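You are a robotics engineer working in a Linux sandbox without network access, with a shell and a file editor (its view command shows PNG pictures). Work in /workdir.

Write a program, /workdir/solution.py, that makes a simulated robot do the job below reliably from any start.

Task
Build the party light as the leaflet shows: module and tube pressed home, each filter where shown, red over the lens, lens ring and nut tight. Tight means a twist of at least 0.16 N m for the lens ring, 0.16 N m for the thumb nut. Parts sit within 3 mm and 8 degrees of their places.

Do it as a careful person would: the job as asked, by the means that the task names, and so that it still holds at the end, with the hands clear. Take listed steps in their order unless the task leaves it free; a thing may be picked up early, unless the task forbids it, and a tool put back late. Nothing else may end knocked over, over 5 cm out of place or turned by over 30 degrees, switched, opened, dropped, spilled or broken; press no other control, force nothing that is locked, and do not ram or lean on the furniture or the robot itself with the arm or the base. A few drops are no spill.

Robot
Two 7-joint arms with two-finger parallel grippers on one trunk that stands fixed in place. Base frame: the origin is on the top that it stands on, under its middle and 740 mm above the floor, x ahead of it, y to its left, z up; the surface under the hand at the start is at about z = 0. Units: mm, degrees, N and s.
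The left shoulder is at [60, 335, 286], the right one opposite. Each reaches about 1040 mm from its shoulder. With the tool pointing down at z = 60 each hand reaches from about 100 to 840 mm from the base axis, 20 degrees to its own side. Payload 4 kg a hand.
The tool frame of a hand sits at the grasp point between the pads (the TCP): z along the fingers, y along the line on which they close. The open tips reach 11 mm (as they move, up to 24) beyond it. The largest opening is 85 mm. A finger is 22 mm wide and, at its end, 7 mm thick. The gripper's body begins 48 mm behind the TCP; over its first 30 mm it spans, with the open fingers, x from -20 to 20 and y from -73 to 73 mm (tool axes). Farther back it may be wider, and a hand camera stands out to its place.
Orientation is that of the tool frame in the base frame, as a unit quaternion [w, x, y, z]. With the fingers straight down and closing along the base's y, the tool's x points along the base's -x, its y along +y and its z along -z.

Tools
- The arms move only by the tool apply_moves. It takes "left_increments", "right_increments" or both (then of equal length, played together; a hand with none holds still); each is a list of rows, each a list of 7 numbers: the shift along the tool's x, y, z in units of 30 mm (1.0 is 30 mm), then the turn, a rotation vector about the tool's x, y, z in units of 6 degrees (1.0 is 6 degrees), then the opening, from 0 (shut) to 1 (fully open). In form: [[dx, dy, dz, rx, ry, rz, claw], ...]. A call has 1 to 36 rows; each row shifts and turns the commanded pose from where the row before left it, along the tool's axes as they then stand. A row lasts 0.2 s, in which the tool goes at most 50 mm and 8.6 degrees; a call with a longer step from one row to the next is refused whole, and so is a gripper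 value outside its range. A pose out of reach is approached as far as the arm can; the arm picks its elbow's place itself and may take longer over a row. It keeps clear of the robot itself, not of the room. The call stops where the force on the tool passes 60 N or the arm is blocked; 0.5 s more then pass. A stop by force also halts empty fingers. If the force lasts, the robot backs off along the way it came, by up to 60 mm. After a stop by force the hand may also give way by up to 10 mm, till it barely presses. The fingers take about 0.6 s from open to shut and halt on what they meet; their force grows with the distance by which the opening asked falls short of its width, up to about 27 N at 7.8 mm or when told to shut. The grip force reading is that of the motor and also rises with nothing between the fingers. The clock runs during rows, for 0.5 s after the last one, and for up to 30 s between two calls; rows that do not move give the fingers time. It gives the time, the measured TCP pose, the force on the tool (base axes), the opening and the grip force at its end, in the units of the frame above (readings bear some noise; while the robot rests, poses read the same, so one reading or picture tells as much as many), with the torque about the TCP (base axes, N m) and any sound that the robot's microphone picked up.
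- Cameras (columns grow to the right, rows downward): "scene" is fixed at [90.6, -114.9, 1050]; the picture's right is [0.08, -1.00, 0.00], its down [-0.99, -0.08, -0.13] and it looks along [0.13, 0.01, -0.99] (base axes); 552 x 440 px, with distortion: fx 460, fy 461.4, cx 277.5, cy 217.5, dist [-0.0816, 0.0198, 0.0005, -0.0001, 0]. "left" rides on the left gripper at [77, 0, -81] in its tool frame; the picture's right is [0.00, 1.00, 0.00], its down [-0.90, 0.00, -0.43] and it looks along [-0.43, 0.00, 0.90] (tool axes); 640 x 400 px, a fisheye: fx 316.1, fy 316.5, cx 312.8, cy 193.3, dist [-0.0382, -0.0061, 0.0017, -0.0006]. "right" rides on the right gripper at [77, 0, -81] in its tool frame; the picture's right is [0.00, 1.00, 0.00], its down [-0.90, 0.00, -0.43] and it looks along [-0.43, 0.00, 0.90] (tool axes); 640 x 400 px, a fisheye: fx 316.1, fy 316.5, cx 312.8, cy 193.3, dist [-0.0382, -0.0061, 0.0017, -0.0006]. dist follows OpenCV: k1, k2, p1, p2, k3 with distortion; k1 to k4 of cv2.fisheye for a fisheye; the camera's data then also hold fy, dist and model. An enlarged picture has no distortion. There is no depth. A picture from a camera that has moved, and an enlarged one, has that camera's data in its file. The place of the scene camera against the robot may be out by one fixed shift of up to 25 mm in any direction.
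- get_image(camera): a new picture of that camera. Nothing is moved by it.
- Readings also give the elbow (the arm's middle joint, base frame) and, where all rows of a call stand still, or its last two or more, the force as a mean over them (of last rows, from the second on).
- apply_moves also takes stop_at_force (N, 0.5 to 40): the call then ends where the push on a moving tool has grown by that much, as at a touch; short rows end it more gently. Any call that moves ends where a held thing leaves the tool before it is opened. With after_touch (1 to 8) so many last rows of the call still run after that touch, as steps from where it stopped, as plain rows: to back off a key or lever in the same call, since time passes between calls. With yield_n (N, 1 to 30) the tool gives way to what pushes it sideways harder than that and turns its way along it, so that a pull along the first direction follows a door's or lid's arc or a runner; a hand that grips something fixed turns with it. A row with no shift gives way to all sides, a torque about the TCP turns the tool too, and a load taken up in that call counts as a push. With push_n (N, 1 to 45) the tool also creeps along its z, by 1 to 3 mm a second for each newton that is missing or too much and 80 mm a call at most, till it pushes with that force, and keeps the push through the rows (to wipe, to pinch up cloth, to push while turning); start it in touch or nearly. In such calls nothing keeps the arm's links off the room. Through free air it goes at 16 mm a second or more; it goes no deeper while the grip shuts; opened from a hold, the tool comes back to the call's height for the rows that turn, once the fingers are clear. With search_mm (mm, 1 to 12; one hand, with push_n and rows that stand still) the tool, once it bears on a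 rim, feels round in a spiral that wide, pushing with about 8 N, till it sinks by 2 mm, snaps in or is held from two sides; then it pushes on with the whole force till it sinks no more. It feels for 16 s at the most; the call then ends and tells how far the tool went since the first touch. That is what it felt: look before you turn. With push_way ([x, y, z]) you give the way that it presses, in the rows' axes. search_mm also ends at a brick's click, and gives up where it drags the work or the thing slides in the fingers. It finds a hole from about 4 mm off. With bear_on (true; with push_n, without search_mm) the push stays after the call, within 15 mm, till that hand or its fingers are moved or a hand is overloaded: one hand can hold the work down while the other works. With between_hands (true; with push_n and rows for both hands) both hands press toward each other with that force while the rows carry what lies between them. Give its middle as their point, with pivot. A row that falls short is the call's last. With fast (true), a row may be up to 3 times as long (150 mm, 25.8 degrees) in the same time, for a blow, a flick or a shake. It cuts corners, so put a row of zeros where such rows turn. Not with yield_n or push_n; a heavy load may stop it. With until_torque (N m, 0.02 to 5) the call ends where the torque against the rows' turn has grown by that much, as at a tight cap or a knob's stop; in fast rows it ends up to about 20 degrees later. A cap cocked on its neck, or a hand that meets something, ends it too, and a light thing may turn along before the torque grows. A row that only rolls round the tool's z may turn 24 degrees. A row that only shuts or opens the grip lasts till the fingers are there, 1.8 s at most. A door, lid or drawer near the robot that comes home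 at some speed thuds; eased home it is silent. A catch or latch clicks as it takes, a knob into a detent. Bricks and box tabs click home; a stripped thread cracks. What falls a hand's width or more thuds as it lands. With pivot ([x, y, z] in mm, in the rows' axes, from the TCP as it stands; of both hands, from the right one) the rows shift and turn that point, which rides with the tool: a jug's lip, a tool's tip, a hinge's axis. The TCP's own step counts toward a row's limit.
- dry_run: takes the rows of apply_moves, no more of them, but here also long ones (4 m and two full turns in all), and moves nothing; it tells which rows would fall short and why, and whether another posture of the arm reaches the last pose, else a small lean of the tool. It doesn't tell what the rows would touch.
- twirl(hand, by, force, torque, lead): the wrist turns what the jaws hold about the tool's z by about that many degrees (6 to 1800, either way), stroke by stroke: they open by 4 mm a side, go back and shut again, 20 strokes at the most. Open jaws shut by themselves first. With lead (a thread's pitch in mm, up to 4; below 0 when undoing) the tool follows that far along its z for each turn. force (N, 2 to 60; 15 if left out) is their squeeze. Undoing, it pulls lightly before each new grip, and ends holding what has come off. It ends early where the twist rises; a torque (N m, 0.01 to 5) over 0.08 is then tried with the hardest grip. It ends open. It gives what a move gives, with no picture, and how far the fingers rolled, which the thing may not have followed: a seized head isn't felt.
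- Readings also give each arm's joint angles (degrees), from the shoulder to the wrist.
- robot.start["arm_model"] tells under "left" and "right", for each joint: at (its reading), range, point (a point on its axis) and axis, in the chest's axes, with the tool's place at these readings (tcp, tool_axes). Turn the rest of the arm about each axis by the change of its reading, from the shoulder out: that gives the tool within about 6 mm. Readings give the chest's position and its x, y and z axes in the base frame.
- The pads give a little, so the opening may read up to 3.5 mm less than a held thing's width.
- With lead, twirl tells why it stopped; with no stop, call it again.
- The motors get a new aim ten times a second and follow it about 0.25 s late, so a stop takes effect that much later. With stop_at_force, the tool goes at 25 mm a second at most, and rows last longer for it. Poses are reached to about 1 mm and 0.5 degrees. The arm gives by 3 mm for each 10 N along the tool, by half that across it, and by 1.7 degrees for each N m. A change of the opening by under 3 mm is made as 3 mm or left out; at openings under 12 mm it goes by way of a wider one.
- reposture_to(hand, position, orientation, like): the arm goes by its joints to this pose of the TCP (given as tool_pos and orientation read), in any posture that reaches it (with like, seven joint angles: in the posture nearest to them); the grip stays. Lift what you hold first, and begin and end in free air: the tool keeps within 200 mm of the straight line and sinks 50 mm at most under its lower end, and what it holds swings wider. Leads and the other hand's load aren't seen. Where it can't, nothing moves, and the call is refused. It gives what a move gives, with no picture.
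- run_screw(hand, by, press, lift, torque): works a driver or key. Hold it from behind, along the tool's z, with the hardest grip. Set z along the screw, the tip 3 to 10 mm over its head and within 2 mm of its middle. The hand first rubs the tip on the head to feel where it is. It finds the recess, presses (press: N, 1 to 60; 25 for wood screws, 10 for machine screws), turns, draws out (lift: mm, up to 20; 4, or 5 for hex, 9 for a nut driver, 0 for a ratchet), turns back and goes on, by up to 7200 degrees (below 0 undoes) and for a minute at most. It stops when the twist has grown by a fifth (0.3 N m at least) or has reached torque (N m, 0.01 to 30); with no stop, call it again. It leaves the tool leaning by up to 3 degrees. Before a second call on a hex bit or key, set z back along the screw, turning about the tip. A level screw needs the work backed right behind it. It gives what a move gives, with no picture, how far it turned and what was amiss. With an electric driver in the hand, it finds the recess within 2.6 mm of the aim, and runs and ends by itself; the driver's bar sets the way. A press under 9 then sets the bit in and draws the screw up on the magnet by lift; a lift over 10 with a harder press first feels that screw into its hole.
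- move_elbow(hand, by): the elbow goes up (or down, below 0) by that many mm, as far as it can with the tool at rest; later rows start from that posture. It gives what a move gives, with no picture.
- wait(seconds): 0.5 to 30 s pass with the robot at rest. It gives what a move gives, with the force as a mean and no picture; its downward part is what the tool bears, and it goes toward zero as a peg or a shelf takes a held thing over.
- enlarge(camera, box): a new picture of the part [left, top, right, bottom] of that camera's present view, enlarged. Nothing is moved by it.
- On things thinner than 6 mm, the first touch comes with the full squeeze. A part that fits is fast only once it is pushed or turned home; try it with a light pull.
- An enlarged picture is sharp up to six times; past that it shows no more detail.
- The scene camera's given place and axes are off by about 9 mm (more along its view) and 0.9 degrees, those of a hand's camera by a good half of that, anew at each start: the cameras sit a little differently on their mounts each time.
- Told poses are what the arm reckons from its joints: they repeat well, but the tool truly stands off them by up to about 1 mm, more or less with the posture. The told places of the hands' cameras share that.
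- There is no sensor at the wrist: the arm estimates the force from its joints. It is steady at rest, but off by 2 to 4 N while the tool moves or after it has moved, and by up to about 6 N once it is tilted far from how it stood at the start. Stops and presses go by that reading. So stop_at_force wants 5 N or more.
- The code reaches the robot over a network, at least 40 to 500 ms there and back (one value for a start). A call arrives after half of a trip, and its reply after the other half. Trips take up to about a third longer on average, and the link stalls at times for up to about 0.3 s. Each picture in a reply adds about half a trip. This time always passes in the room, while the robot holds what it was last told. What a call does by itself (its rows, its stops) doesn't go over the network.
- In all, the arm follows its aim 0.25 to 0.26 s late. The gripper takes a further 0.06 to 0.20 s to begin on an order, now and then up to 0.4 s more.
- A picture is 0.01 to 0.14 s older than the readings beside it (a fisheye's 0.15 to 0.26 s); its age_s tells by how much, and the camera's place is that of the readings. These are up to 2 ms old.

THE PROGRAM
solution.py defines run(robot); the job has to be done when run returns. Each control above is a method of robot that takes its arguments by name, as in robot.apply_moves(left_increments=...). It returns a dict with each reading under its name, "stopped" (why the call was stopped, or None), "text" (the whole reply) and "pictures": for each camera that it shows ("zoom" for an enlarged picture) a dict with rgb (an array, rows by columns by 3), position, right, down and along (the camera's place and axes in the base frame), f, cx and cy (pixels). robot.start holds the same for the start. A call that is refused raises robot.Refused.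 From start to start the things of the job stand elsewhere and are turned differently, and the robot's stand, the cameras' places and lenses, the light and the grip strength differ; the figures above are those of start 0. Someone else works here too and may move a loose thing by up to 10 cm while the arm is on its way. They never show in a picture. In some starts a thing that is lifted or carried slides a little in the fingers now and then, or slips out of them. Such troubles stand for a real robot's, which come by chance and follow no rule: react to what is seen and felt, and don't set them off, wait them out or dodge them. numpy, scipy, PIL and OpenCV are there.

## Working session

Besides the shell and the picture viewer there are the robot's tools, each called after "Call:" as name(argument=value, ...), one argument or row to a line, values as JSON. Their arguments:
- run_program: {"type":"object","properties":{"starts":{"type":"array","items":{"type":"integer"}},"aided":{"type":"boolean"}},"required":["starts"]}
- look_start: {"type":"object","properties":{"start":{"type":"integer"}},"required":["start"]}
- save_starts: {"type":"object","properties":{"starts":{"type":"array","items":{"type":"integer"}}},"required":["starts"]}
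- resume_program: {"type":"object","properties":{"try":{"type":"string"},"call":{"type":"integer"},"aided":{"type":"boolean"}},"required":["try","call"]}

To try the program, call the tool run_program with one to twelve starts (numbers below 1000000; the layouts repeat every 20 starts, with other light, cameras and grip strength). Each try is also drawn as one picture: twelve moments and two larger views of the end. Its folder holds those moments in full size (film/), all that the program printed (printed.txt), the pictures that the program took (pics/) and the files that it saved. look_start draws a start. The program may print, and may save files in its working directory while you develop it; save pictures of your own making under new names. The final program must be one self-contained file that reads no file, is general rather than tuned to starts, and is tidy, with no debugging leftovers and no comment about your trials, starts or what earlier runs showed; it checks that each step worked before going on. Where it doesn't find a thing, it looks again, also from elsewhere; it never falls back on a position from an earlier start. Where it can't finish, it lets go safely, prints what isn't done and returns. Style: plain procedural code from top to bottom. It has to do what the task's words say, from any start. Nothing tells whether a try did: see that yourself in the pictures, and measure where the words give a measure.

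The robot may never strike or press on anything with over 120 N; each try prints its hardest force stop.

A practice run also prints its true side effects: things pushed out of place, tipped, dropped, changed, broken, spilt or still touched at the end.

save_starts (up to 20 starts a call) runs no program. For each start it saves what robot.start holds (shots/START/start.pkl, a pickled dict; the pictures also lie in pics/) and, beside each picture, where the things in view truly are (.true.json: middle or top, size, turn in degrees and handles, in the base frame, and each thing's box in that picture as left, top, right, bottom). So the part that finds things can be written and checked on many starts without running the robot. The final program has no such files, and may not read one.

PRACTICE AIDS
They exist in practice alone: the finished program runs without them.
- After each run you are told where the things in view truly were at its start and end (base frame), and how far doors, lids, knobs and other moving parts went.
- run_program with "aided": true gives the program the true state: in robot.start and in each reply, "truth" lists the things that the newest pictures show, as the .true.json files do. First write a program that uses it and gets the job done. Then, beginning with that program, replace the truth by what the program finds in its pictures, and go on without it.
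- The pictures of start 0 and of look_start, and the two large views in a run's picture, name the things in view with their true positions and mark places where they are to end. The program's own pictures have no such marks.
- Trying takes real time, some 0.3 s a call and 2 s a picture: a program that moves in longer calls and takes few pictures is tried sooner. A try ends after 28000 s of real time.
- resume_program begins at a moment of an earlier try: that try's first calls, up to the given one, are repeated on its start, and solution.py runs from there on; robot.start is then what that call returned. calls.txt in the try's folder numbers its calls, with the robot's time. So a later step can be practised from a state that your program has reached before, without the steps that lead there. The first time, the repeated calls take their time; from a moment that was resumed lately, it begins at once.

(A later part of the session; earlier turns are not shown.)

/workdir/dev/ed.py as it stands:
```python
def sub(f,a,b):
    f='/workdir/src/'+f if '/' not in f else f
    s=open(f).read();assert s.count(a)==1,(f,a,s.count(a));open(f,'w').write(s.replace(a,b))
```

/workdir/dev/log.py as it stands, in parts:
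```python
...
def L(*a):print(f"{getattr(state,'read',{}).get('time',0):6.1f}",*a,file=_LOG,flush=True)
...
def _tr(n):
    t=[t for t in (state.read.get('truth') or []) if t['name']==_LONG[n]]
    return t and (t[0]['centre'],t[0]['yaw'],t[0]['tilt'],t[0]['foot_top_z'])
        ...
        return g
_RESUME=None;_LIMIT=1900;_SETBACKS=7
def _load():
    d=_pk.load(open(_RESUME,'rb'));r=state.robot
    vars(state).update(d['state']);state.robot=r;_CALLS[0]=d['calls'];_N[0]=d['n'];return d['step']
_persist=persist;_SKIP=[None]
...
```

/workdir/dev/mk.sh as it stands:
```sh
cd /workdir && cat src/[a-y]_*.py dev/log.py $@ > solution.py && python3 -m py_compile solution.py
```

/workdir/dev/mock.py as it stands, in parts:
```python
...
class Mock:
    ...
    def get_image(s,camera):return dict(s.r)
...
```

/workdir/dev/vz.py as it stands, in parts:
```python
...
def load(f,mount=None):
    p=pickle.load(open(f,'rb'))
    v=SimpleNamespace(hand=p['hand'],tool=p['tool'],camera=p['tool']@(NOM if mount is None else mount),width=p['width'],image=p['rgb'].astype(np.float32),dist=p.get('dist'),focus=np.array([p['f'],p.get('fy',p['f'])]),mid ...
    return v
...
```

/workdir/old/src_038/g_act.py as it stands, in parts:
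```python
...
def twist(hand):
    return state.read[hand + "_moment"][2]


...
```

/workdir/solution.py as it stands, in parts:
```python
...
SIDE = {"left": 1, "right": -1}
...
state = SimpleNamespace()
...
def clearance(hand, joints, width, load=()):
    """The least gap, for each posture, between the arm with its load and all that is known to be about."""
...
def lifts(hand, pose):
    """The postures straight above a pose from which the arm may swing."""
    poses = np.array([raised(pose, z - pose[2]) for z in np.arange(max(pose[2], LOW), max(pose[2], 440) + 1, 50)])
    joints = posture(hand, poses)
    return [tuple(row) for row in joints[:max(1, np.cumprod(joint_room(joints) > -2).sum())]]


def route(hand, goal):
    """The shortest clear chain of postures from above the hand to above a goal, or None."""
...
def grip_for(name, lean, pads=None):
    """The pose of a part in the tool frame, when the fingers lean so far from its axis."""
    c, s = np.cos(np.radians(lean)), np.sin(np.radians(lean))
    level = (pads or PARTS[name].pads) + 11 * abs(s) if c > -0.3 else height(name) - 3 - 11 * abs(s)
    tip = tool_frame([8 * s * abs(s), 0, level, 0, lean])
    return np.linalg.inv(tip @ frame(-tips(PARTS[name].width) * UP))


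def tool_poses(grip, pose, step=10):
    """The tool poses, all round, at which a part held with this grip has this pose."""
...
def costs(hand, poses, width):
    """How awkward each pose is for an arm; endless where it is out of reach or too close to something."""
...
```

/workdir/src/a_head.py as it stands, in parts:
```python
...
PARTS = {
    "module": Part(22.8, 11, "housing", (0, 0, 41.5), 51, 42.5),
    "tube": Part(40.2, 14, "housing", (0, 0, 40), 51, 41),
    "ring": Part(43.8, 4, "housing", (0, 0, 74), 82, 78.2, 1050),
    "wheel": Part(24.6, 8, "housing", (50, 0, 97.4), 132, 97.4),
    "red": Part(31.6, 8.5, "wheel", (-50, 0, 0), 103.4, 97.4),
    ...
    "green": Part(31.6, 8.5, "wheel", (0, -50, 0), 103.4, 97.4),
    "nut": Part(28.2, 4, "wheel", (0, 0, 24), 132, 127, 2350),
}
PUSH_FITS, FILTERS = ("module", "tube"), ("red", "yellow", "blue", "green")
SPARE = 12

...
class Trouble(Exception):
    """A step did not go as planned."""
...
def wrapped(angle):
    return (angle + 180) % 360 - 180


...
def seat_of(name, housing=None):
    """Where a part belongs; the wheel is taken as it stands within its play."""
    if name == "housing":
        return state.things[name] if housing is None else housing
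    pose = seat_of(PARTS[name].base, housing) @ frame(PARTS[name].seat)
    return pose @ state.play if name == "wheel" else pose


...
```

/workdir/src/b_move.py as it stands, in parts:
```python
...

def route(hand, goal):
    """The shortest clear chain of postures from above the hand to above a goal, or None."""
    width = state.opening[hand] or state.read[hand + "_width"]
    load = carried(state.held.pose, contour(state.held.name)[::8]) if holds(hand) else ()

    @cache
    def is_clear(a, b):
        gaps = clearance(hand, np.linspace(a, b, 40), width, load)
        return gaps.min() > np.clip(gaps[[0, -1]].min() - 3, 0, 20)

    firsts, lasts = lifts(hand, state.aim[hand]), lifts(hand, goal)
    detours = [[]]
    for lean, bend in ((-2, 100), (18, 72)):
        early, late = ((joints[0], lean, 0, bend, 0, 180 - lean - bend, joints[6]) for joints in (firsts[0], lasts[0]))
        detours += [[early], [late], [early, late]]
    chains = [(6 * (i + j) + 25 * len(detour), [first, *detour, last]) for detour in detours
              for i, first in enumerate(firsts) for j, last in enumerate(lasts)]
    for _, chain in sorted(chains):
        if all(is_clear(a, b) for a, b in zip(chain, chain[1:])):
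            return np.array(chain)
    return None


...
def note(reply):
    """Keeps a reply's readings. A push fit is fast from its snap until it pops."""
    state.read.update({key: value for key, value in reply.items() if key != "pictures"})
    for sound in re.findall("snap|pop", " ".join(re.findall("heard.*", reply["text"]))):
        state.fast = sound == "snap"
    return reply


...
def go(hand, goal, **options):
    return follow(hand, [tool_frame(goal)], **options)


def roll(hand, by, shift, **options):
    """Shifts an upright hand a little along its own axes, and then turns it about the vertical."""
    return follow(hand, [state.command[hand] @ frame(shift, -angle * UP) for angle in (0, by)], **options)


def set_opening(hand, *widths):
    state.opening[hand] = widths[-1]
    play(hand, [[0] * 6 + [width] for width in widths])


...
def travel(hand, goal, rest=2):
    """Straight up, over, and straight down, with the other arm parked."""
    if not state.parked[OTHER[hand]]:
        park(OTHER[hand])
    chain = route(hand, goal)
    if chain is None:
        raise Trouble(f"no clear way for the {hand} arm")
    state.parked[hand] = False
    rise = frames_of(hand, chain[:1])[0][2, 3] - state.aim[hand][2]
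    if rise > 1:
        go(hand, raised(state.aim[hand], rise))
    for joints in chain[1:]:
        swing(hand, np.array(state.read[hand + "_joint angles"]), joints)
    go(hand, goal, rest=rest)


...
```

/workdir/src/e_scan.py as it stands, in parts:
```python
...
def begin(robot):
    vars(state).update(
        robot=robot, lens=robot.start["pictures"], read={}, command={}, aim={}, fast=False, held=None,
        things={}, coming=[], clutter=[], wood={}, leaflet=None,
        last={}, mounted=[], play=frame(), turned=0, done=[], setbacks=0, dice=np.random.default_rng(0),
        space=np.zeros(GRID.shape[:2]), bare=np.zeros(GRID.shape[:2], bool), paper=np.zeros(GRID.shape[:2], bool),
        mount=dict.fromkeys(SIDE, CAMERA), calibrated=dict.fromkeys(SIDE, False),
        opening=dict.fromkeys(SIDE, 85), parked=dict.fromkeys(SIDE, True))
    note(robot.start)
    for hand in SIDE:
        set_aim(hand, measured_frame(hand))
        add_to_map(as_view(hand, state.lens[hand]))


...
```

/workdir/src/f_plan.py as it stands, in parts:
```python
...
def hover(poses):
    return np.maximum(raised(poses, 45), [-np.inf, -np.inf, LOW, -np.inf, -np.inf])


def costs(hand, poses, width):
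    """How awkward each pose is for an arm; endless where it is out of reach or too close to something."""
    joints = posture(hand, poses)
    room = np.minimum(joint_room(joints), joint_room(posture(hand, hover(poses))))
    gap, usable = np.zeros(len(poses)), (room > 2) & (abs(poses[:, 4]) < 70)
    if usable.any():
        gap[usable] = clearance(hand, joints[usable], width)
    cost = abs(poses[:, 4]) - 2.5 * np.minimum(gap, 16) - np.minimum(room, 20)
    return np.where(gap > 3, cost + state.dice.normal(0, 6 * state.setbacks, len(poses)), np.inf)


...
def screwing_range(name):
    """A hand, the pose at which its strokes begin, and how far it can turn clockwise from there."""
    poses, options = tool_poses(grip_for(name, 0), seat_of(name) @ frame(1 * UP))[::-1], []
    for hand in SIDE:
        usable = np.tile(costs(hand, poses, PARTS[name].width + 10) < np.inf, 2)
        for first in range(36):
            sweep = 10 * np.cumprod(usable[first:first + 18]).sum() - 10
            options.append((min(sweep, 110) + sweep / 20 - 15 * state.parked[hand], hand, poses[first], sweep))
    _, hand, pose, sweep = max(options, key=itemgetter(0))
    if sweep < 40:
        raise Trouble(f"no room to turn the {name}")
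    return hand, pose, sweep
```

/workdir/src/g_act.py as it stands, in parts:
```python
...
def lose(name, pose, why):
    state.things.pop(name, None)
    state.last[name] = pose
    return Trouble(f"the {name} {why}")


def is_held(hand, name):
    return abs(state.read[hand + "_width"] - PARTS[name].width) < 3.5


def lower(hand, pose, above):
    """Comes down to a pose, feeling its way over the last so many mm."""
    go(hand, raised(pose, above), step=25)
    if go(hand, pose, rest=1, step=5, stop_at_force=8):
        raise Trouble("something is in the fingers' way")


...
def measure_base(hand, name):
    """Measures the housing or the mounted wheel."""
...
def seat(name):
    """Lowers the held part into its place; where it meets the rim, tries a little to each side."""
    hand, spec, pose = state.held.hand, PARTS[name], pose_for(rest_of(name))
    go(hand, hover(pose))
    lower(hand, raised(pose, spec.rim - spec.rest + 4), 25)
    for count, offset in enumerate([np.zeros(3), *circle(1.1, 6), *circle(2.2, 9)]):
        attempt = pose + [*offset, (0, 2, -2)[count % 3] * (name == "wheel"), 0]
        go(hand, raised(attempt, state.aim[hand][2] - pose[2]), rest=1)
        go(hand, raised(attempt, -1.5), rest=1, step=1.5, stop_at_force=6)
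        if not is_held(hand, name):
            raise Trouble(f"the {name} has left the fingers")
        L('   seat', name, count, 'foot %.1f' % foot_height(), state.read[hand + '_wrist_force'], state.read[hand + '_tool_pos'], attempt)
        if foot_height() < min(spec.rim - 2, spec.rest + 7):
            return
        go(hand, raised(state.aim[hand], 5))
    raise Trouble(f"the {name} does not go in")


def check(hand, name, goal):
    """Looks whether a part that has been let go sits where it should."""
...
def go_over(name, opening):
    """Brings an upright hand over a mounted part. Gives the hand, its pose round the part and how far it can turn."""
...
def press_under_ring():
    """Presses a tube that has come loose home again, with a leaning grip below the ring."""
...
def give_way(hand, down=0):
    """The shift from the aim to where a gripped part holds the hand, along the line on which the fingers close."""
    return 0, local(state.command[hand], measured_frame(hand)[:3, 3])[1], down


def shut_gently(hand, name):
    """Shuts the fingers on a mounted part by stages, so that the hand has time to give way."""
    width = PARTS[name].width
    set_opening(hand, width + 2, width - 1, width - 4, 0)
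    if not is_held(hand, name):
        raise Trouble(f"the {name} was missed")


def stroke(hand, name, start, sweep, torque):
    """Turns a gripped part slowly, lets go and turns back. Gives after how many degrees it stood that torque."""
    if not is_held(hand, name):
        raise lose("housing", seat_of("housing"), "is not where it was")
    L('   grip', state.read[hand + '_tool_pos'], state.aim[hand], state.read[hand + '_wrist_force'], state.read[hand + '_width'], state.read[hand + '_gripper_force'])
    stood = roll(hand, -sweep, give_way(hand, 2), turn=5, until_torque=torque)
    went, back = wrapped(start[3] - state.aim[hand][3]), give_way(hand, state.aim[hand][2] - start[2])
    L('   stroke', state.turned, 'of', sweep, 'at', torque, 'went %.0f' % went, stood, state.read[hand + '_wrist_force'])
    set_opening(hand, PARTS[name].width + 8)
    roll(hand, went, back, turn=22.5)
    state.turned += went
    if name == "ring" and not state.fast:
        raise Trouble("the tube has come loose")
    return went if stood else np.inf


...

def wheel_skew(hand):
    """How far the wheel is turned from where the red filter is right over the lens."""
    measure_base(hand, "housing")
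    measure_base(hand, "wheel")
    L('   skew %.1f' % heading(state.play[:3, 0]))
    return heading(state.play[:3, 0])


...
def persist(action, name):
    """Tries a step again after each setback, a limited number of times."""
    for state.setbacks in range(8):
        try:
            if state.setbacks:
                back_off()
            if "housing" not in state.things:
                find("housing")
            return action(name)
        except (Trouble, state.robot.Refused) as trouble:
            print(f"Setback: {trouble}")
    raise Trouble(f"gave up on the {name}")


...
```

```bash
cd /workdir; for s in 0 4 16 10 12 5 15 11 29 22; do echo == $s; python3 - <<EOF
import re
out=[]
for l in open('runs/044_start$s/log.txt'):
    m=re.search(r'stroke (\S+) of (\d+) at (\S+) went (\S+) (\w+)',l)
    if 'STEP tighten' in l: out.append('\n'+l.split()[3])
    if m and (m[5]=='True' or m[3]!='0.14' or abs(float(m[4])-float(m[2]))>3): out.append(f"[{float(m[1]):.0f} {m[3]}:{m[4]}{'*' if m[5]=='True' else ''}]")
    if 'heard' in l and ('pop' in l or 'crack' in l or 'snap' in l): out.append(l.split('heard:')[1].strip()[:-2])
    if '  check ring' in l or '  check nut' in l: out.append(l.split('check')[1].strip())
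print(' '.join(out))
EOF
done
```

```text
== 0
snap snap ring [-0.4  0.3 -0.9] q 0.92 
ring [0 0.14:48*] [48 0.28:30] [78 0.28:30] [108 0.2:30] [258 0.14:19*] [276 0.28:30] [306 0.28:30] [336 0.2:30] [606 0.14:59*] [665 0.28:30] [695 0.28:30] [725 0.2:30] [875 0.14:36*] [911 0.28:10*] [921 0.28:3*] [925 0.2:2*] ring [ 0.1 -0.   0.2] q 0.99 nut [-0.5  0.3  2.1] q 0.98 
nut [0 0.14:45*] [45 0.28:30] [75 0.28:30] [105 0.2:30] [305 0.14:91*] [396 0.28:30] [426 0.28:30] [456 0.2:10*] [466 0.14:6*] [472 0.28:30] [502 0.28:30] [532 0.2:30] [1242 0.14:10*] [1252 0.28:30] [1282 0.28:30] [1312 0.2:30] [1342 0.14:86*] [1427 0.28:30] [1457 0.28:30] [1487 0.2:12*] [1499 0.14:55*] [1554 0.28:30] [1584 0.28:30] [1614 0.2:30] [1644 0.14:137*] [1781 0.28:30] [1811 0.28:13*] [1823 0.2:30] [1853 0.14:17*] [1870 0.28:30] [1900 0.28:30] [1930 0.2:30] [2130 0.14:17*] [2147 0.28:30] [2177 0.28:21*] [2198 0.2:8*] nut [0.6 0.4 0.2] q 0.98
== 4
snap snap ring [-0.7  0.1 -0.6] q 0.98 
ring pop snap [480 0.14:21*] [501 0.28:30] [531 0.28:30] [561 0.2:30] [591 0.14:34*] [625 0.28:30] [655 0.28:30] [685 0.2:30] [835 0.14:5*] [840 0.28:30] [870 0.28:30] [900 0.2:2*] ring [ 0.2 -0.2 -0.7] q 0.99 nut [ 0.4 -0.3  0.1] q 0.97 
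nut [170 0.14:22*] [192 0.28:30] [222 0.28:30] [252 0.2:30] [962 0.14:89*] [1051 0.28:30] [1081 0.28:30] [1111 0.2:30] [1311 0.14:54*] [1365 0.28:30] [1395 0.28:30] [1425 0.2:30] [1625 0.14:39*] [1664 0.28:30] [1694 0.28:30] [1724 0.2:30] [1924 0.14:19*] [1943 0.28:30] [1973 0.28:30] [2003 0.2:30] [2033 0.14:144*] [2178 0.28:15*] [2192 0.28:11*] [2203 0.2:3*] nut [-0.4 -0.3 -0.2] q 0.99
== 16
snap snap pop snap ring [ 0.2 -0.2 -1.1] q 0.93 
ring [0 0.14:80*] [80 0.28:30] [110 0.28:30] [140 0.2:30] [170 0.14:81*] [250 0.28:30] [280 0.28:30] [310 0.2:30] [340 0.14:44*] [385 0.28:30] [415 0.28:30] [445 0.2:30] [475 0.14:19*] [494 0.28:30] [524 0.28:30] [554 0.2:30] [584 0.14:8*] [592 0.28:30] [622 0.28:30] [652 0.2:30] [802 0.14:60*] [862 0.28:25*] [887 0.28:20*] [907 0.2:1*] ring [ 0.4 -0.3  0.1] q 0.96 nut [-0.4  0.   1.3] q 0.97 
nut [0 0.14:20*] [20 0.28:30] [50 0.28:30] [80 0.2:30] [450 0.14:36*] [486 0.28:30] [516 0.28:30] [546 0.2:30] [916 0.14:83*] [999 0.28:30] [1029 0.28:30] [1059 0.2:30] [1429 0.14:15*] [1445 0.28:30] [1475 0.28:30] [1505 0.2:30] [1535 0.14:9*] [1544 0.28:30] [1574 0.28:30] [1604 0.2:30] [1634 0.14:146*] [1780 0.28:30] [1810 0.28:30] [1840 0.2:30] [2040 0.14:126*] [2166 0.28:14*] [2180 0.28:6*] [2187 0.2:10*] nut [-0.1 -0.3  0.8] q 0.97
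== 10
snap snap ring [-0.2 -0.1 -0.4] q 0.94 
ring [120 0.14:16*] [136 0.28:30] pop [166 0.28:30] snap [196 0.2:30] [226 0.14:38*] [265 0.28:30] [295 0.28:30] [325 0.2:30] [355 0.14:49*] [404 0.28:30] [434 0.28:30] [464 0.2:30] [494 0.14:47*] [542 0.28:30] [571 0.28:30] [601 0.2:30] [752 0.14:11*] [762 0.28:30] [792 0.28:30] [822 0.2:30] [852 0.14:17*] [869 0.28:30] [899 0.28:21*] [920 0.2:1*] ring [-0.  -0.   0.4] q 0.97
== 12
snap snap pop snap ring [-0.6  0.1  0.2] q 0.98 
ring [0 0.14:7*] [7 0.28:30] [37 0.28:30] [67 0.2:30] [97 0.14:13*] [110 0.28:30] [140 0.28:30] [170 0.2:30] [440 0.14:54*] [494 0.28:30] [524 0.28:30] [554 0.2:30] [584 0.14:7*] [591 0.28:30] [621 0.28:30] [651 0.2:30] [801 0.14:56*] [857 0.28:30] [887 0.28:24*] [910 0.2:1*] ring [-0.4 -0.1  0.9] q 0.96 nut [-0.1  0.   1.9] q 0.99 
nut [0 0.14:16*] [16 0.28:30] [46 0.28:30] [76 0.2:30] [106 0.14:17*] [124 0.28:30] [154 0.28:30] [184 0.2:30] [1234 0.14:99*] [1333 0.28:30] [1363 0.28:30] [1393 0.2:30] [1423 0.14:148*] [1571 0.28:30] [1601 0.28:30] [1631 0.2:30] [1661 0.14:30*] [1690 0.28:30] [1720 0.28:30] [1750 0.2:30] [1780 0.14:6*] [1786 0.28:30] [1816 0.28:30] [1846 0.2:30] [2046 0.14:109*] [2155 0.28:19*] [2175 0.28:7*] [2182 0.2:6*] nut [-0.4 -0.2  0.7] q 0.98
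== 5
snap snap ring [-0.3  0.3 -0.3] q 0.93 
ring [240 0.14:44*] [284 0.28:30] [314 0.28:29*] [343 0.2:30] [373 0.14:24*] [397 0.28:30] [427 0.28:30] [457 0.2:30] [607 0.14:33*] [640 0.28:30] [670 0.28:30] [700 0.2:30] [850 0.14:38*] [888 0.28:20*] [908 0.28:17*] [925 0.2:2*] ring [-0.1 -0.2  1.5] q 0.98 nut [-0.4  0.   2.2] q 0.94 
nut [0 0.14:12*] [12 0.28:30] [42 0.28:30] [72 0.2:30] [102 0.14:25*] [127 0.28:30] [157 0.28:30] [187 0.2:30] [217 0.14:89*] [306 0.28:30] [336 0.28:30] [366 0.2:30] [566 0.14:9*] [576 0.28:30] [606 0.28:30] [636 0.2:30] [1516 0.14:18*] [1533 0.28:30] [1563 0.28:30] [1593 0.2:30] [1623 0.14:7*] [1630 0.28:30] [1660 0.28:30] [1690 0.2:30] [1720 0.14:30*] [1749 0.28:30] [1779 0.28:30] [1809 0.2:30] [2009 0.14:28*] [2037 0.28:30] [2067 0.28:30] [2097 0.2:30] [2127 0.14:31*] [2158 0.28:20*] [2178 0.28:4*] [2182 0.2:0*] nut [ 0.8 -0.4  2.4] q 0.96
== 15
snap snap ring [-0.1  0.2 -0.6] q 0.95 
ring [0 0.14:36*] [36 0.28:30] [66 0.28:30] [96 0.2:30] [486 0.14:50*] pop [537 0.28:30] snap [567 0.28:30] [597 0.2:30] [627 0.14:93*] [719 0.28:30] [749 0.28:30] [779 0.2:30] [809 0.14:102*] [911 0.28:9*] [920 0.28:1*] [921 0.2:1*] ring [-0.1 -0.6  0.4] q 0.95 nut [-0.1 -0.4  0.3] q 0.99 
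nut [0 0.14:23*] [23 0.28:30] [53 0.28:30] [83 0.2:30] [113 0.14:20*] [134 0.28:30] [164 0.28:30] [194 0.2:30] [224 0.14:29*] [253 0.28:30] [283 0.28:30] [313 0.2:30] [343 0.14:15*] [358 0.28:30] [388 0.28:30] [418 0.2:30] [618 0.14:86*] [704 0.28:30] [734 0.28:30] [764 0.2:30] [794 0.14:39*] [833 0.28:30] [863 0.28:30] [893 0.2:30] [923 0.14:18*] [942 0.28:30] [972 0.28:30*] [1001 0.2:30] [1031 0.14:5*] [1036 0.28:30] [1066 0.28:30] [1096 0.2:15*] [1110 0.14:4*] [1114 0.28:30] [1144 0.28:30] [1174 0.2:21*] [1195 0.14:50*] [1246 0.28:30] [1276 0.28:30] [1306 0.2:30] [1336 0.14:9*] [1345 0.28:30] [1375 0.28:30] [1405 0.2:30] [1605 0.14:22*] [1626 0.28:30] [1656 0.28:30] [1686 0.2:30] [1716 0.14:123*] [1839 0.28:23*] [1861 0.28:30] [1891 0.2:30] [1921 0.14:78*] [1999 0.28:30] [2029 0.28:30] [2059 0.2:5*] nut [-0.   0.2  1.1] q 0.97
== 11
snap snap ring [-0.1 -0.  -0.3] q 0.97 
ring [240 0.14:15*] [255 0.28:30] [285 0.28:26*] [311 0.2:30] [461 0.14:15*] [476 0.28:30] [506 0.28:30] pop', 'stopped in row 7 (right hand): the torque grew by the amount asked; the commanded pose is now the measured one [536 0.2:29*] snap [565 0.14:83*] [648 0.28:30] [678 0.28:30] [708 0.2:14*] [722 0.14:6*] [728 0.28:30] [758 0.28:30] [788 0.2:23*] [811 0.14:49*] [860 0.28:30] [890 0.28:6*] [896 0.2:1*] ring [-0.5 -0.5  0.5] q 0.97 nut [ 0.1 -0.   0.5] q 0.93 
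nut [0 0.14:80*] [80 0.28:30] [110 0.28:30] [140 0.2:30] [170 0.14:12*] [182 0.28:30] [212 0.28:30] [242 0.2:30] [442 0.14:28*] [470 0.28:30] [500 0.28:30] [530 0.2:30] [560 0.14:113*] [673 0.28:30] [703 0.28:30] [733 0.2:30*] [763 0.14:94*] [857 0.28:30] [887 0.28:30] [917 0.2:30] [947 0.14:53*] [999 0.28:30] [1029 0.28:30] [1059 0.2:25*] [1254 0.14:9*] [1263 0.28:30] [1293 0.28:30] [1323 0.2:30] [1523 0.14:13*] [1536 0.28:30] [1566 0.28:30] [1596 0.2:30] [1796 0.14:11*] [1807 0.28:30] [1837 0.28:30] [1867 0.2:30] [2067 0.14:29*] [2095 0.28:28*] [2123 0.28:30] [2153 0.2:8*] nut [ 0.2  0.4 -0. ] q 0.95
== 29
snap snap pop', 'stopped in row 7 (right hand): the force on the tool changed by as much as was asked; the commanded pose now l snap ring [ 0.1  0.2 -0.2] q 0.98 
ring [120 0.14:21*] [141 0.28:30] [171 0.28:30] [201 0.2:11*] [212 0.14:6*] [217 0.28:30] [247 0.28:30] [277 0.2:30] [667 0.14:21*] [688 0.28:30] [718 0.28:30] [748 0.2:30] [778 0.14:35*] [813 0.28:30] [843 0.28:30] [873 0.2:19*] [891 0.14:1*] [893 0.28:4*] [897 0.28:5*] [902 0.2:1*] ring [ 0.5 -0.1 -0.4] q 0.96 nut [-0.9  0.4  2.4] q 0.96 
nut [0 0.14:106*] [106 0.28:30] [136 0.28:30] [166 0.2:30] [366 0.14:16*] [382 0.28:30] [412 0.28:30] [442 0.2:30] [642 0.14:5*] [647 0.28:30] [677 0.28:30] [707 0.2:30] [737 0.14:10*] [747 0.28:30] [777 0.28:30] [807 0.2:30] [1007 0.14:11*] [1019 0.28:30] [1049 0.28:30] [1079 0.2:30] [1109 0.14:6*] [1115 0.28:30] [1145 0.28:30] [1175 0.2:30] [1375 0.14:12*] [1387 0.28:30] [1417 0.28:30] [1447 0.2:30] [1477 0.14:95*] [1572 0.28:30] [1602 0.28:30] [1632 0.2:30] [1832 0.14:8*] [1840 0.28:30] [1870 0.28:30] [1900 0.2:30] [1930 0.14:28*] [1959 0.28:30] [1989 0.28:30] [2019 0.2:30] [2049 0.14:17*] [2066 0.28:30] [2096 0.28:30] [2126 0.2:29*] [2154 0.14:5*] [2159 0.28:30] [2189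 0.28:14*] [2204 0.2:11*] [2215 0.14:21*] [2236 0.28:12*] [2247 0.28:11*] [2258 0.2:11*] [2269 0.14:18*] [2286 0.28:14*] [2300 0.28:11*] [2311 0.2:10*] nut [-0.6  0.5 -0.3] q 1.00
== 22
snap snap ring [-1.  -0.4  0.9] q 0.93 
ring [0 0.14:14*] [14 0.28:30] [44 0.28:30] [74 0.2:30] [224 0.14:111*] [335 0.28:30] pop [365 0.28:30] snap [395 0.2:30] [425 0.14:16*] [441 0.28:30] [471 0.28:30] [501 0.2:29*] [529 0.14:9*] [538 0.28:20*] [558 0.28:30] [588 0.2:8*] ring [-1.2 -0.1  1.5] q 0.90 nut [0.2 0.4 2.3] q 0.98 
nut [170 0.14:103*] [273 0.28:30] [303 0.28:30] [333 0.2:30] [363 0.14:24*] [387 0.28:30] [417 0.28:30] [447 0.2:18*] [465 0.14:18*] [483 0.28:30] [513 0.28:30] [543 0.2:10*] nut [ 0.4 -0.4  5.4] q 0.98 [553 0.14:129*] [682 0.28:30] [712 0.28:30] [742 0.2:30] [942 0.14:22*] [964 0.28:30] [994 0.28:30] [1024 0.2:30] [1224 0.14:13*] [1237 0.28:30] [1267 0.28:30] [1297 0.2:30] [1497 0.14:87*] [1584 0.28:30] [1614 0.28:30] [1644 0.2:30] [1844 0.14:6*] [1851 0.28:30] [1881 0.28:30] [1911 0.2:30] [2111 0.14:10*] [2121 0.28:30] [2151 0.28:24*] [2175 0.2:3*] nut [ 0.6 -0.2  0.6] q 0.99
```

```bash
cd /workdir; grep -n -A22 "STEP mount red" runs/044_start10/log.txt | cut -c1-200; grep -n -B3 -A3 "does not go in" runs/044_start10/log.txt | cut -c1-200;  grep -n "seat module" runs/044_start10/log.txt | cut -c1-200
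```

```text
296: 718.2 STEP mount red call 357
297- 718.2 mount red
298- 718.2 pick red left [ 188.  -421.6   34.3  270.    20. ]
299- 721.2 travel left [ 188.  -421.6  104.3  270.    20. ]
300- 721.2 park right
301- 721.2 travel right [  60. -630.  350.  -90.    0.]
302- 732.2 travel TROUBLE no clear way for the left arm
303- 732.2 back_off
304- 732.2 mount red
305- 732.2 pick red left [ 188.  -421.6   34.3  270.    20. ]
306- 733.5 travel left [ 188.  -421.6  104.3  270.    20. ]
307- 733.5 travel TROUBLE no clear way for the left arm
308- 733.5 back_off
309- 733.5 mount red
310- 733.5 pick red left [ 189.2 -421.7   34.3  260.    20. ]
311- 734.9 travel left [ 189.2 -421.7  104.3  260.    20. ]
312- 734.9 travel TROUBLE no clear way for the left arm
313- 734.9 back_off
314- 734.9 mount red
315- 734.9 pick red left [ 190.4 -422.    34.3  250.    20. ]
316- 736.2 travel left [ 190.4 -422.   104.3  250.    20. ]
317- 736.2 travel TROUBLE no clear way for the left arm
318- 736.2 back_off
112- 281.1    seat module 14 foot 51.3 [-0.9, 0.0, 2.6] [237.6, -240.9, 88.1] [ 237.2 -241.2   79.4  -25.8  -44. ]
113- 285.4    ! ['stopped in row 6 (right hand): the force on the tool changed by as much as was asked; the commanded pose now l']
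114- 285.4    seat module 15 foot 50.7 [-1.4, 1.0, 2.0] [238.8, -240.1, 87.5] [ 238.5 -240.5   79.4  -25.8  -44. ]
115: 286.5 seat TROUBLE the module does not go in
116- 286.5 back_off
117- 288.8 mount module
118- 288.8 travel right [ 235.4 -241.4  190.   -35.8  -44. ]
82: 211.2 seat module
84: 220.6    seat module 0 foot 49.5 [-2.7, 0.4, 2.5] [236.5, -238.8, 86.3] [ 236.8 -239.    79.4  -25.8  -44. ]
86: 224.5    seat module 1 foot 51.8 [-3.3, -0.6, 0.0] [237.5, -238.9, 88.6] [ 237.9 -239.    79.4  -25.8  -44. ]
88: 228.8    seat module 2 foot 51.6 [-0.7, -1.6, -0.3] [237.3, -238.9, 88.5] [ 237.4 -238.1   79.4  -25.8  -44. ]
90: 233.5    seat module 3 foot 50.2 [-3.1, -1.0, 2.6] [236.9, -238.7, 87.1] [ 236.3 -238.1   79.4  -25.8  -44. ]
92: 237.5    seat module 4 foot 51.8 [-1.2, 0.2, 1.9] [236.6, -238.6, 88.7] [ 235.7 -239.    79.4  -25.8  -44. ]
94: 241.8    seat module 5 foot 51.7 [-1.4, -0.2, 0.9] [236.7, -239.2, 88.5] [ 236.3 -240.    79.4  -25.8  -44. ]
96: 246.1    seat module 6 foot 51.4 [-3.0, -1.4, 4.2] [237.4, -239.4, 88.3] [ 237.4 -240.    79.4  -25.8  -44. ]
98: 250.8    seat module 7 foot 50.5 [-2.6, -0.3, 3.2] [238.6, -239.5, 87.3] [ 239.  -239.    79.4  -25.8  -44. ]
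100: 255.0    seat module 8 foot 51.4 [-2.2, -3.3, 1.2] [238.6, -239.2, 88.2] [ 238.5 -237.6   79.4  -25.8  -44. ]
102: 259.2    seat module 9 foot 51.7 [-0.4, -1.4, 1.1] [237.6, -237.3, 88.5] [ 237.2 -236.9   79.4  -25.8  -44. ]
104: 263.6    seat module 10 foot 51.5 [-2.7, 0.2, 3.1] [236.6, -237.6, 88.3] [ 235.7 -237.1   79.4  -25.8  -44. ]
106: 268.0    seat module 11 foot 51.4 [-1.6, -1.1, 3.2] [235.7, -238.4, 88.2] [ 234.7 -238.3   79.4  -25.8  -44. ]
108: 272.4    seat module 12 foot 51.7 [-2.3, -0.7, 2.7] [235.8, -239.9, 88.5] [ 234.7 -239.8   79.4  -25.8  -44. ]
110: 276.6    seat module 13 foot 52.2 [0.2, -1.4, 2.2] [236.4, -241.6, 89.0] [ 235.7 -240.9   79.4  -25.8  -44. ]
112: 281.1    seat module 14 foot 51.3 [-0.9, 0.0, 2.6] [237.6, -240.9, 88.1] [ 237.2 -241.2   79.4  -25.8  -44. ]
114: 285.4    seat module 15 foot 50.7 [-1.4, 1.0, 2.0] [238.8, -240.1, 87.5] [ 238.5 -240.5   79.4  -25.8  -44. ]
125: 291.8 seat module
127: 301.3    seat module 0 foot 49.5 [-0.1, -0.6, 2.3] [236.5, -242.1, 86.0] [ 236.  -241.8   79.1  -35.6  -43.5]
129: 305.8    seat module 1 foot 48.0 [-1.7, -0.3, -0.8] [236.2, -242.0, 84.6] [ 237.1 -241.8   79.1  -35.6  -43.5]
```

```bash
cd /workdir; for s in 0 4 16 10 12 5 15 11 29 22; do echo -n "$s: "; grep "   grip " runs/044_start$s/log.txt | tail -1 | cut -c1-160; done; grep "STEP" runs/044_start29/log.txt | tail -3; cat > /tmp/r1.py <<'EOF'
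import sys,os,pickle,time
sys.path.insert(0,'/workdir');os.chdir('/tmp')
from solution import *
import solution as S
d=pickle.load(open('/workdir/runs/044_start10/s_mount_red.pkl','rb'));vars(state).update(d['state'])
state.parking['right']=np.array([60,-630,350,-90,0.]);state.parked['right']=True
print(state.aim,state.parked,state.leaflet[:3,3])
goal=np.array([188,-421.6,104.3,270,20]);state.opening['left']=43.6
t=time.time();print(route('left',goal),time.time()-t)
for j in lifts('left',goal):
    j=np.array(j);print(j,clearance('left',j[None],43.6))
    for lean,bend in((-2,100),(18,72)):
      for sw in (0,-15,-30,-45):
        v=np.array([j[0]+sw,lean,0,bend,0,180-lean-bend,j[6]]);print('   ',lean,sw,clearance('left',np.linspace(v,j,40),43.6).min().round(),end='')
    print()
for hand in SIDE:
    for lean in range(-60,61,10):
        c=costs(hand,tool_poses(grip_for('red',lean),state.things['red']),43.6);print(hand,lean,c.min().round(),end='; ')
EOF
python3 /tmp/r1.py
```

```text
0: 1188.0    grip [402.3, 38.7, 150.3] [402.3  38.9 150.2 212.1  -0.2] [0.5, -1.4, -1.9] 28.8 26.5
4:  932.7    grip [228.0, 3.9, 149.4] [228.    3.8 150.2 196.7   0.3] [0.2, -0.8, -0.2] 28.8 30.3
16: 1033.8    grip [387.8, -526.9, 149.8] [ 387.9 -527.   150.2   -9.6    0.7] [1.5, -1.3, 0.7] 28.9 41.0
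10:  643.0    grip [223.0, -234.3, 100.9] [ 222.8 -234.6  101.   -46.1    0.6] [-0.1, -0.3, 1.2] 44.0 35.6
12: 1211.2    grip [198.4, 68.1, 149.8] [197.9  67.7 150.2 229.7  -0.5] [0.1, 0.4, 2.1] 28.9 41.3
5: 1146.8    grip [312.8, 46.0, 150.6] [313.   46.3 150.2 178.7   0.2] [-0.1, -0.1, 0.4] 28.8 27.4
15: 1176.2    grip [246.0, -92.1, 150.2] [246.  -91.7 150.2 100.1  -0.1] [-0.4, 1.2, 0.3] 28.8 34.5
11: 1183.9    grip [294.5, 109.1, 150.3] [294.8 109.  150.2 119.8  -0.2] [1.9, -1.4, -1.0] 28.3 37.2
29: 1315.2    grip [229.2, -26.2, 150.0] [229.5 -26.3 150.2 225.3   0.1] [0.5, 0.8, -0.7] 28.8 29.9
22: 1119.6    grip [355.3, 34.7, 150.4] [355.2  34.5 150.2 213.5  -0.1] [0.2, -0.2, 3.6] 28.5 31.9
 721.1 STEP align wheel call 342
 740.2 STEP mount nut call 348
 797.2 STEP tighten nut call 372
{'left': array([ 60., 630., 350.,  90.,   0.]), 'right': array([ 237.2, -180.5,  190. ,  254.4,   10.3])} {'left': True, 'right': True} [460. -96.   0.]
None 0.07860136032104492
[78.8 55.5  0.  42.4 -4.3 62.5 12.5] [17.5]
    -2 0 -16.0    -2 -15 8.0    -2 -30 17.0    -2 -45 17.0    18 0 -14.0    18 -15 13.0    18 -30 17.0    18 -45 17.0
[78.8 54.8  0.  34.8 -4.  70.8 11.9] [15.2]
    -2 0 -22.0    -2 -15 13.0    -2 -30 15.0    -2 -45 15.0    18 0 -21.0    18 -15 15.0    18 -30 15.0    18 -45 15.0
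[78.8 56.3  0.  22.5 -3.9 81.6 11.1] [17.2]
    -2 0 -16.0    -2 -15 10.0    -2 -30 17.0    -2 -45 17.0    18 0 -16.0    18 -15 15.0    18 -30 17.0    18 -45 17.0
left -60 inf; left -50 8.0; left -40 -7.0; left -30 -23.0; left -20 -34.0; left -10 inf; left 0 inf; left 10 inf; left 20 -40.0; left 30 -30.0; left 40 -20.0; left 50 -10.0; left 60 0.0; right -60 inf; right -50 8.0; right -40 -20.0; right -30 -21.0; right -20 -22.0; right -10 inf; right 0 inf; right 10 inf; right 20 inf; right 30 inf; right 40 inf; right 50 inf; right 60 inf; 
```

```bash
cd /workdir; for f in runs/044_*/log.txt runs/038_*/log.txt; do python3 - $f <<'EOF'
import sys,re
out=[]
for l in open(sys.argv[1]):
    m=re.search(r'   seat (\w+) (\d+) foot (\S+)',l)
    if m: out.append((' | '+m[1] if m[2]=='0' else '')+' '+m[3])
    if 'pop' in l: out.append(' POP')
    if 'STEP tighten' in l: out.append(' T')
print(sys.argv[1][5:16],''.join(out)[:420])
EOF
done
```

```text
044_start0/  | module 47.3 | tube 41.4 | ring 82.0 82.0 82.1 81.7 81.0 80.3 81.8 81.6 81.8 82.0 82.1 82.3 77.7 T | wheel 96.9 | red 95.9 | yellow 96.5 | blue 96.6 | green 96.2 | nut 127.4 T
044_start10  | module 49.5 51.8 51.6 50.2 51.8 51.7 51.4 50.5 51.4 51.7 51.5 51.4 51.7 52.2 51.3 50.7 | module 49.5 48.0 | tube 41.5 | ring 78.2 T POP | wheel 96.8
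044_start11  | module 47.2 | tube 41.3 | ring 78.0 T POP | wheel 97.0 | red 97.6 | yellow 96.2 | blue 96.0 | green 96.8 | nut 127.6 T
044_start12  | module 50.5 49.1 50.6 49.5 48.8 | tube 43.0 POP | ring 78.1 T | wheel 96.7 | red 96.0 | yellow 96.2 | blue 96.5 | green 96.2 | nut 130.0 T
044_start15  | module 48.3 | tube 41.5 | ring 78.2 T POP | wheel 96.9 | red 96.7 | yellow 96.2 | blue 96.5 | green 96.1 | nut 127.4 T
044_start16  | module 51.1 51.3 49.0 | tube 49.9 51.5 51.2 50.2 41.4 POP | ring 77.3 T | wheel 96.9 | red 96.2 | yellow 96.1 | blue 96.3 | green 97.3 | nut 127.4 T
044_start22  | module 46.8 | tube 41.2 | ring 81.0 81.7 82.1 81.8 78.0 T POP | wheel 96.8 | red 96.7 | yellow 96.8 | blue 97.3 | green 96.0 | nut 130.4 131.2 131.0 130.5 127.2 T
044_start29  | module 48.6 | tube 46.4 POP | ring 78.1 T | wheel 96.8 | red 97.5 | yellow 96.0 | blue 98.0 | green 96.3 | nut 127.5 T
044_start4/  | module 47.3 | tube 41.7 | ring 76.7 T POP | wheel 97.2 | red 96.1 | yellow 96.2 | blue 97.4 | green 96.6 | nut 127.7 T
044_start5/  | module 49.8 46.3 | tube 41.2 | tube 41.4 | ring 77.8 T | wheel 97.2 | red 96.6 | yellow 96.4 | blue 96.7 | green 97.8 | nut 127.3 T
038_start0/  | module 48.7 | tube 41.0 | ring 77.7 T POP POP POP POP | wheel 96.9 | red 96.0 | yellow 95.9 | blue 96.6 | green 95.8 | nut 127.2 T
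038_start10  | module 48.7 | tube 41.6 | ring 78.0 T POP
038_start11  | module 47.2 | tube 41.2 | ring 82.1 80.3 82.0 82.0 82.0 77.8 T POP | wheel 109.9 112.0 112.1 112.0 111.3 97.1 | red 96.3 | yellow 97.8 | blue 96.1 | green 96.5 | nut 127.4 T
038_start12  | module 47.9 | tube 41.5 POP | ring 78.0 T POP POP POP POP POP POP POP POP POP
038_start16  | module 49.3 51.1 49.0 48.9 | tube 50.3 51.1 51.3 51.1 41.2 | ring 77.8 T POP POP POP POP POP
038_start2/  | module 47.1 | tube 41.1 | ring 77.9 T POP POP POP POP POP POP | wheel 96.9 | red 97.4 | yellow 96.2 | blue 96.8 | green 95.9 | nut 127.0 T
038_start4/  | module 46.8 | tube 42.2 POP | ring 78.6 T POP POP POP POP POP POP POP POP
038_start5/  | module 45.9 | tube 41.3 | ring 77.9 T POP
038_start7/  | module 49.0 | tube 41.3 | ring 77.9 T POP POP POP POP | wheel 96.7 | red 96.5 | yellow 95.6 | blue 96.1 | green 96.6 | nut 127.3 T
038_start9/  | module 47.2 | tube 41.3 | ring 78.1 T POP POP POP POP | wheel 97.1 | red 96.1 | yellow 96.3 | blue 96.4 | green 96.7 | nut 127.5 T
```

```bash
cd /workdir; cat > /tmp/e.py <<'EOF'
exec(open('/workdir/dev/ed.py').read())
s=open('/workdir/src/g_act.py').read()
a=s.index('def stroke(');b=s.index('def wheel_skew')
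s=s[:a]+'''def stroke(hand, name, start, sweep):
    """Turns a gripped part slowly, lets go and turns back. Tells whether the part stood the full twist."""
    if not is_held(hand, name):
        raise lose("housing", seat_of("housing"), "is not where it was")
    L('   grip', state.read[hand + '_tool_pos'], state.aim[hand], state.read[hand + '_wrist_force'], state.read[hand + '_width'], state.read[hand + '_gripper_force'])
    stood = roll(hand, -sweep, give_way(hand, 2), turn=5, until_torque=TWIST)
    went, back = wrapped(start[3] - state.aim[hand][3]), give_way(hand, state.aim[hand][2] - start[2])
    L('   stroke', round(state.turned), 'of', round(sweep), 'at', 'hard' if state.opening[hand] == 0 else 'light', 'went %.0f' % went, stood, state.read[hand + '_wrist_force'])
    set_opening(hand, PARTS[name].width + 8)
    roll(hand, went, back, turn=22.5)
    state.turned += went
    if name == "ring" and not state.fast:
        raise Trouble("the tube has come loose")
    return stood


def tighten(name):
    """Runs a part down its thread with a light grip, which spares the tube, and pulls it tight with the hardest.

    The arm feels the twist only roughly, so the part has to stand it several times.
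    """
    if name == "ring" and not state.fast:
        press_under_ring()
    spec, proofs = PARTS[name], 0
    hand, start, sweep = go_over(name, spec.width + 8)
    lower(hand, start, 25)
    for _ in range(spec.thread // sweep + 30):
        if state.turned < spec.thread - 10:
            set_opening(hand, spec.width + 1, spec.width - 2.5)
            stroke(hand, name, start, min(sweep, spec.thread - state.turned))
        else:
            shut_gently(hand, name)
            proofs = proofs + 1 if stroke(hand, name, start, 30) else max(proofs - 1, 0)
        if proofs == 3:
            go(hand, hover(state.aim[hand]), rest=2, step=15)
            measure_base(hand, spec.base)
            return check(hand, name, seat_of(name))
    raise Trouble(f"the {name} does not get tight")


'''+s[b:]
open('/workdir/src/g_act.py','w').write(s)
sub('a_head.py','82, 78.2, 1050)','82, 78.2, 900)')
sub('a_head.py','132, 127, 2350)','132, 127, 2160)')
sub('a_head.py','"housing", (0, 0, 41.5), 51, 42.5)','"housing", (0, 0, 41.5), 52, 42.5)')
sub('a_head.py','SPARE = 12','SPARE, TWIST = 12, 0.28')
sub('g_act.py','spec.rest + 7):','spec.rest + 7.5):')
sub('b_move.py','''    detours = [[]]
    for lean, bend in ((-2, 100), (18, 72)):
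        early, late = ((joints[0], lean, 0, bend, 0, 180 - lean - bend, joints[6]) for joints in (firsts[0], lasts[0]))
        detours += [[early], [late], [early, late]]
    chains = [(6 * (i + j) + 25 * len(detour), [first, *detour, last]) for detour in detours
              for i, first in enumerate(firsts) for j, last in enumerate(lasts)]
''','''    onward = np.sign(lasts[0][0] - firsts[0][0])
    chains = [(6 * (i + j) + cost + more, [first, *early, *late, last])
              for cost, early in folds(firsts[0], onward) for more, late in folds(lasts[0], -onward)
              for i, first in enumerate(firsts) for j, last in enumerate(lasts)]
''')
sub('b_move.py','''def route(hand, goal):''','''def folds(joints, way):
    """Detours by postures with the arm drawn in, here or swung on this way, each with its cost."""
    return [(0, [])] + [(25 + ahead / 2, [(joints[0] + way * ahead, lean, 0, bend, 0, 180 - lean - bend, joints[6])])
                        for lean, bend in ((-2, 100), (18, 72)) for ahead in (0, 25, 50)]


def route(hand, goal):''')
sub('b_move.py','''    if chain is None:
        raise''','''    if chain is None:
        state.blocked[hand] += 1
        raise''')
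sub('f_plan.py','''    cost = abs(poses[:, 4]) - 2.5 * np.minimum(gap, 16) - np.minimum(room, 20)
''','''    cost = abs(poses[:, 4]) - 2.5 * np.minimum(gap, 16) - np.minimum(room, 20) + 40 * state.blocked[hand]
''')
sub('e_scan.py','''parked=dict.fromkeys(SIDE, True))''','''parked=dict.fromkeys(SIDE, True), blocked=dict.fromkeys(SIDE, 0))''')
sub('g_act.py','''    for state.setbacks in range(8):''','''    state.blocked = dict.fromkeys(SIDE, 0)
    for state.setbacks in range(8):''')
sub('f_plan.py','''sweep / 20 - 15 * state.parked[hand], hand, poses[first], sweep))''','''sweep / 20 - 15 * state.parked[hand] - 40 * state.blocked[hand],
                            hand, poses[first], sweep))''')
sub('/workdir/dev/log.py','''_RESUME=None''','''_stroke=stroke
def stroke(hand,name,start,sweep):
    hard=state.opening[hand]==0;r=_stroke(hand,name,start,sweep)
    if hard and state.read.get('truth'):
        note(state.robot.get_image(camera=hand));L('   yaws',[(n,_tr(n) and _tr(n)[1]) for n in (name,'tube' if name=='ring' else 'wheel','housing')])
    return r
_RESUME=None''')
sub('/workdir/dev/log.py','''vars(state).update(d['state']);state.robot=r;_CALLS''','''vars(state).update(dict(blocked=dict.fromkeys(SIDE,0))|d['state']);state.robot=r;_CALLS''')
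EOF
python3 /tmp/e.py; sh dev/mk.sh; sed -i 's/^state.parking/state.blocked=dict.fromkeys(SIDE,0);state.parking/' /tmp/r1.py; python3 /tmp/r1.py | head -8; sed -n 370,374p runs/044_start29/calls.txt
cat > dev/x5.py <<'EOF'
_RESUME='/workdir/runs/044_start29/s_tighten_nut.pkl'
EOF
sh dev/mk.sh dev/x5.py
```

```text
{'left': array([ 60., 630., 350.,  90.,   0.]), 'right': array([ 237.2, -180.5,  190. ,  254.4,   10.3])} {'left': True, 'right': True} [460. -96.   0.]
[[-90.   -1.5  -0.  100.1   0.   81.4  -0. ]
 [ 53.8  -2.    0.  100.    0.   82.   12.5]
 [ 78.8  55.5   0.   42.4  -4.3  62.5  12.5]] 0.17440557479858398
[78.8 55.5  0.  42.4 -4.3 62.5 12.5] [17.5]
    -2 0 -16.0    -2 -15 8.0    -2 -30 17.0    -2 -45 17.0    18 0 -14.0    18 -15 13.0    18 -30 17.0    18 -45 17.0
[78.8 54.8  0.  34.8 -4.  70.8 11.9] [15.2]
    -2 0 -22.0    -2 -15 13.0    -2 -30 15.0    -2 -45 15.0    18 0 -21.0    18 -15 15.0    18 -30 15.0    18 -45 15.0
370 795.3 s apply_moves
371 797.2 s apply_moves
372 797.6 s enlarge
373 799.3 s apply_moves
374 807.5 s reposture_to
```

Call:
resume_program(
  try="044_start29",
  call=372,
  aided=true,
)

```text
start 29: the program crashed; ended at 805 s after 0 calls; force stops 0; side effects: none; picture: runs/045_start29/film.png
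truly, at the start (base frame, mm): party light housing middle [230.0, -15.0, 66.0], turned -94.0 degrees; filter wheel middle [346.0, -285.0, 12.0], turned -81.0 degrees; red filter middle [150.0, -274.0, 9.0], turned 25.0 degrees; green filter middle [396.0, 34.0, 9.0], turned -62.0 degrees; blue filter middle [184.0, -205.0, 9.0], turned 103.0 degrees; yellow filter middle [161.0, -403.0, 9.0], turned -84.0 degrees; led module middle [304.0, 217.0, 12.0], turned 10.0 degrees; lens tube middle [364.0, -33.0, 21.0], turned -135.0 degrees; lens ring middle [54.0, 138.0, 8.0], turned 4.0 degrees; thumb nut middle [249.0, 207.0, 8.0], turned -17.0 degrees; leaflet middle [553.0, -73.0, 133.0], turned -90.0 degrees; pitch knob middle [355.0, -450.0, 9.0], turned -90.0 degrees; volume knob middle [385.0, -490.0, 9.0], turned -90.0 degrees; lamp holder block middle [195.0, 120.0, 8.0], turned -90.0 degrees; idler wheel middle [390.0, -550.0, 8.0], turned -90.0 degrees; platter middle [253.0, -535.0, 20.0], turned -90.0 degrees
truly, at the end (base frame, mm): party light housing middle [232.0, -19.0, 66.0], turned -96.0 degrees; filter wheel middle [178.0, -17.0, 75.0], turned -18.0 degrees; red filter middle [-202.0, 785.0, 16.0], turned 137.0 degrees; green filter middle [113.0, -55.0, 9.0], turned 117.0 degrees; blue filter middle [222.0, -79.0, 49.0], turned 2.0 degrees; yellow filter middle [423.0, -182.0, 9.0], turned 43.0 degrees; led module middle [236.0, 19.0, 55.0], turned -27.0 degrees; lens tube middle [236.0, 19.0, 62.0], turned -68.0 degrees; lens ring middle [236.0, 19.0, 84.0], turned -134.0 degrees; thumb nut middle [2.0, -90.0, 8.0], turned 0.0 degrees; lamp holder block middle [195.0, 120.0, 8.0], turned -90.0 degrees; leaflet middle [553.0, -73.0, 133.0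], turned -90.0 degrees
Traceback (most recent call last):
  File "solution.py", line 1544, in run
    try:_run(robot)
        ~~~~^^^^^^^
  File "solution.py", line 1442, in run
    build()
    ~~~~~^^
  File "solution.py", line 1406, in build
    for other in filter(gets_shut_in, list(PARTS)[4:]):
                 ~~~~~~^^^^^^^^^^^^^^^^^^^^^^^^^^^^^^^
  File "solution.py", line 1011, in gets_shut_in
    cost = plan_move(name, state.things[name], rest_of(name))[0]
                           ~~~~~~~~~~~~^^^^^^
KeyError: 'red'
```

```bash
cd /workdir; sh dev/mk.sh; cat > dev/tt.py <<'EOF'
import re,sys,glob
for f in sorted(glob.glob(f'/workdir/runs/{sys.argv[1]}_*/log.txt')):
    out=[]
    for l in open(f):
        m=re.search(r'stroke (\S+) of (\d+) at (\S+) went (\S+) (\w+)',l)
        if 'STEP tighten' in l: out.append('\n  '+l.split()[3])
        if m and (m[5]=='True' or m[3]!='light' or abs(float(m[4])-float(m[2]))>3): out.append(f"[{m[1]} {m[3][0]}:{m[4]}{'*' if m[5]=='True' else ''}]")
        if 'yaws' in l: out.append('('+' '.join(re.findall(r', (-?\d+)\.0',l))+')')
        if 'heard' in l: out+=re.findall('pop|crack|thud',l)
        if '  check ring' in l or '  check nut' in l: out.append('z'+re.findall(r'(-?[\d.]+) *\]',l)[0])
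    print(f.split('/')[3],' '.join(out))
EOF
```

```text
(no output)
```

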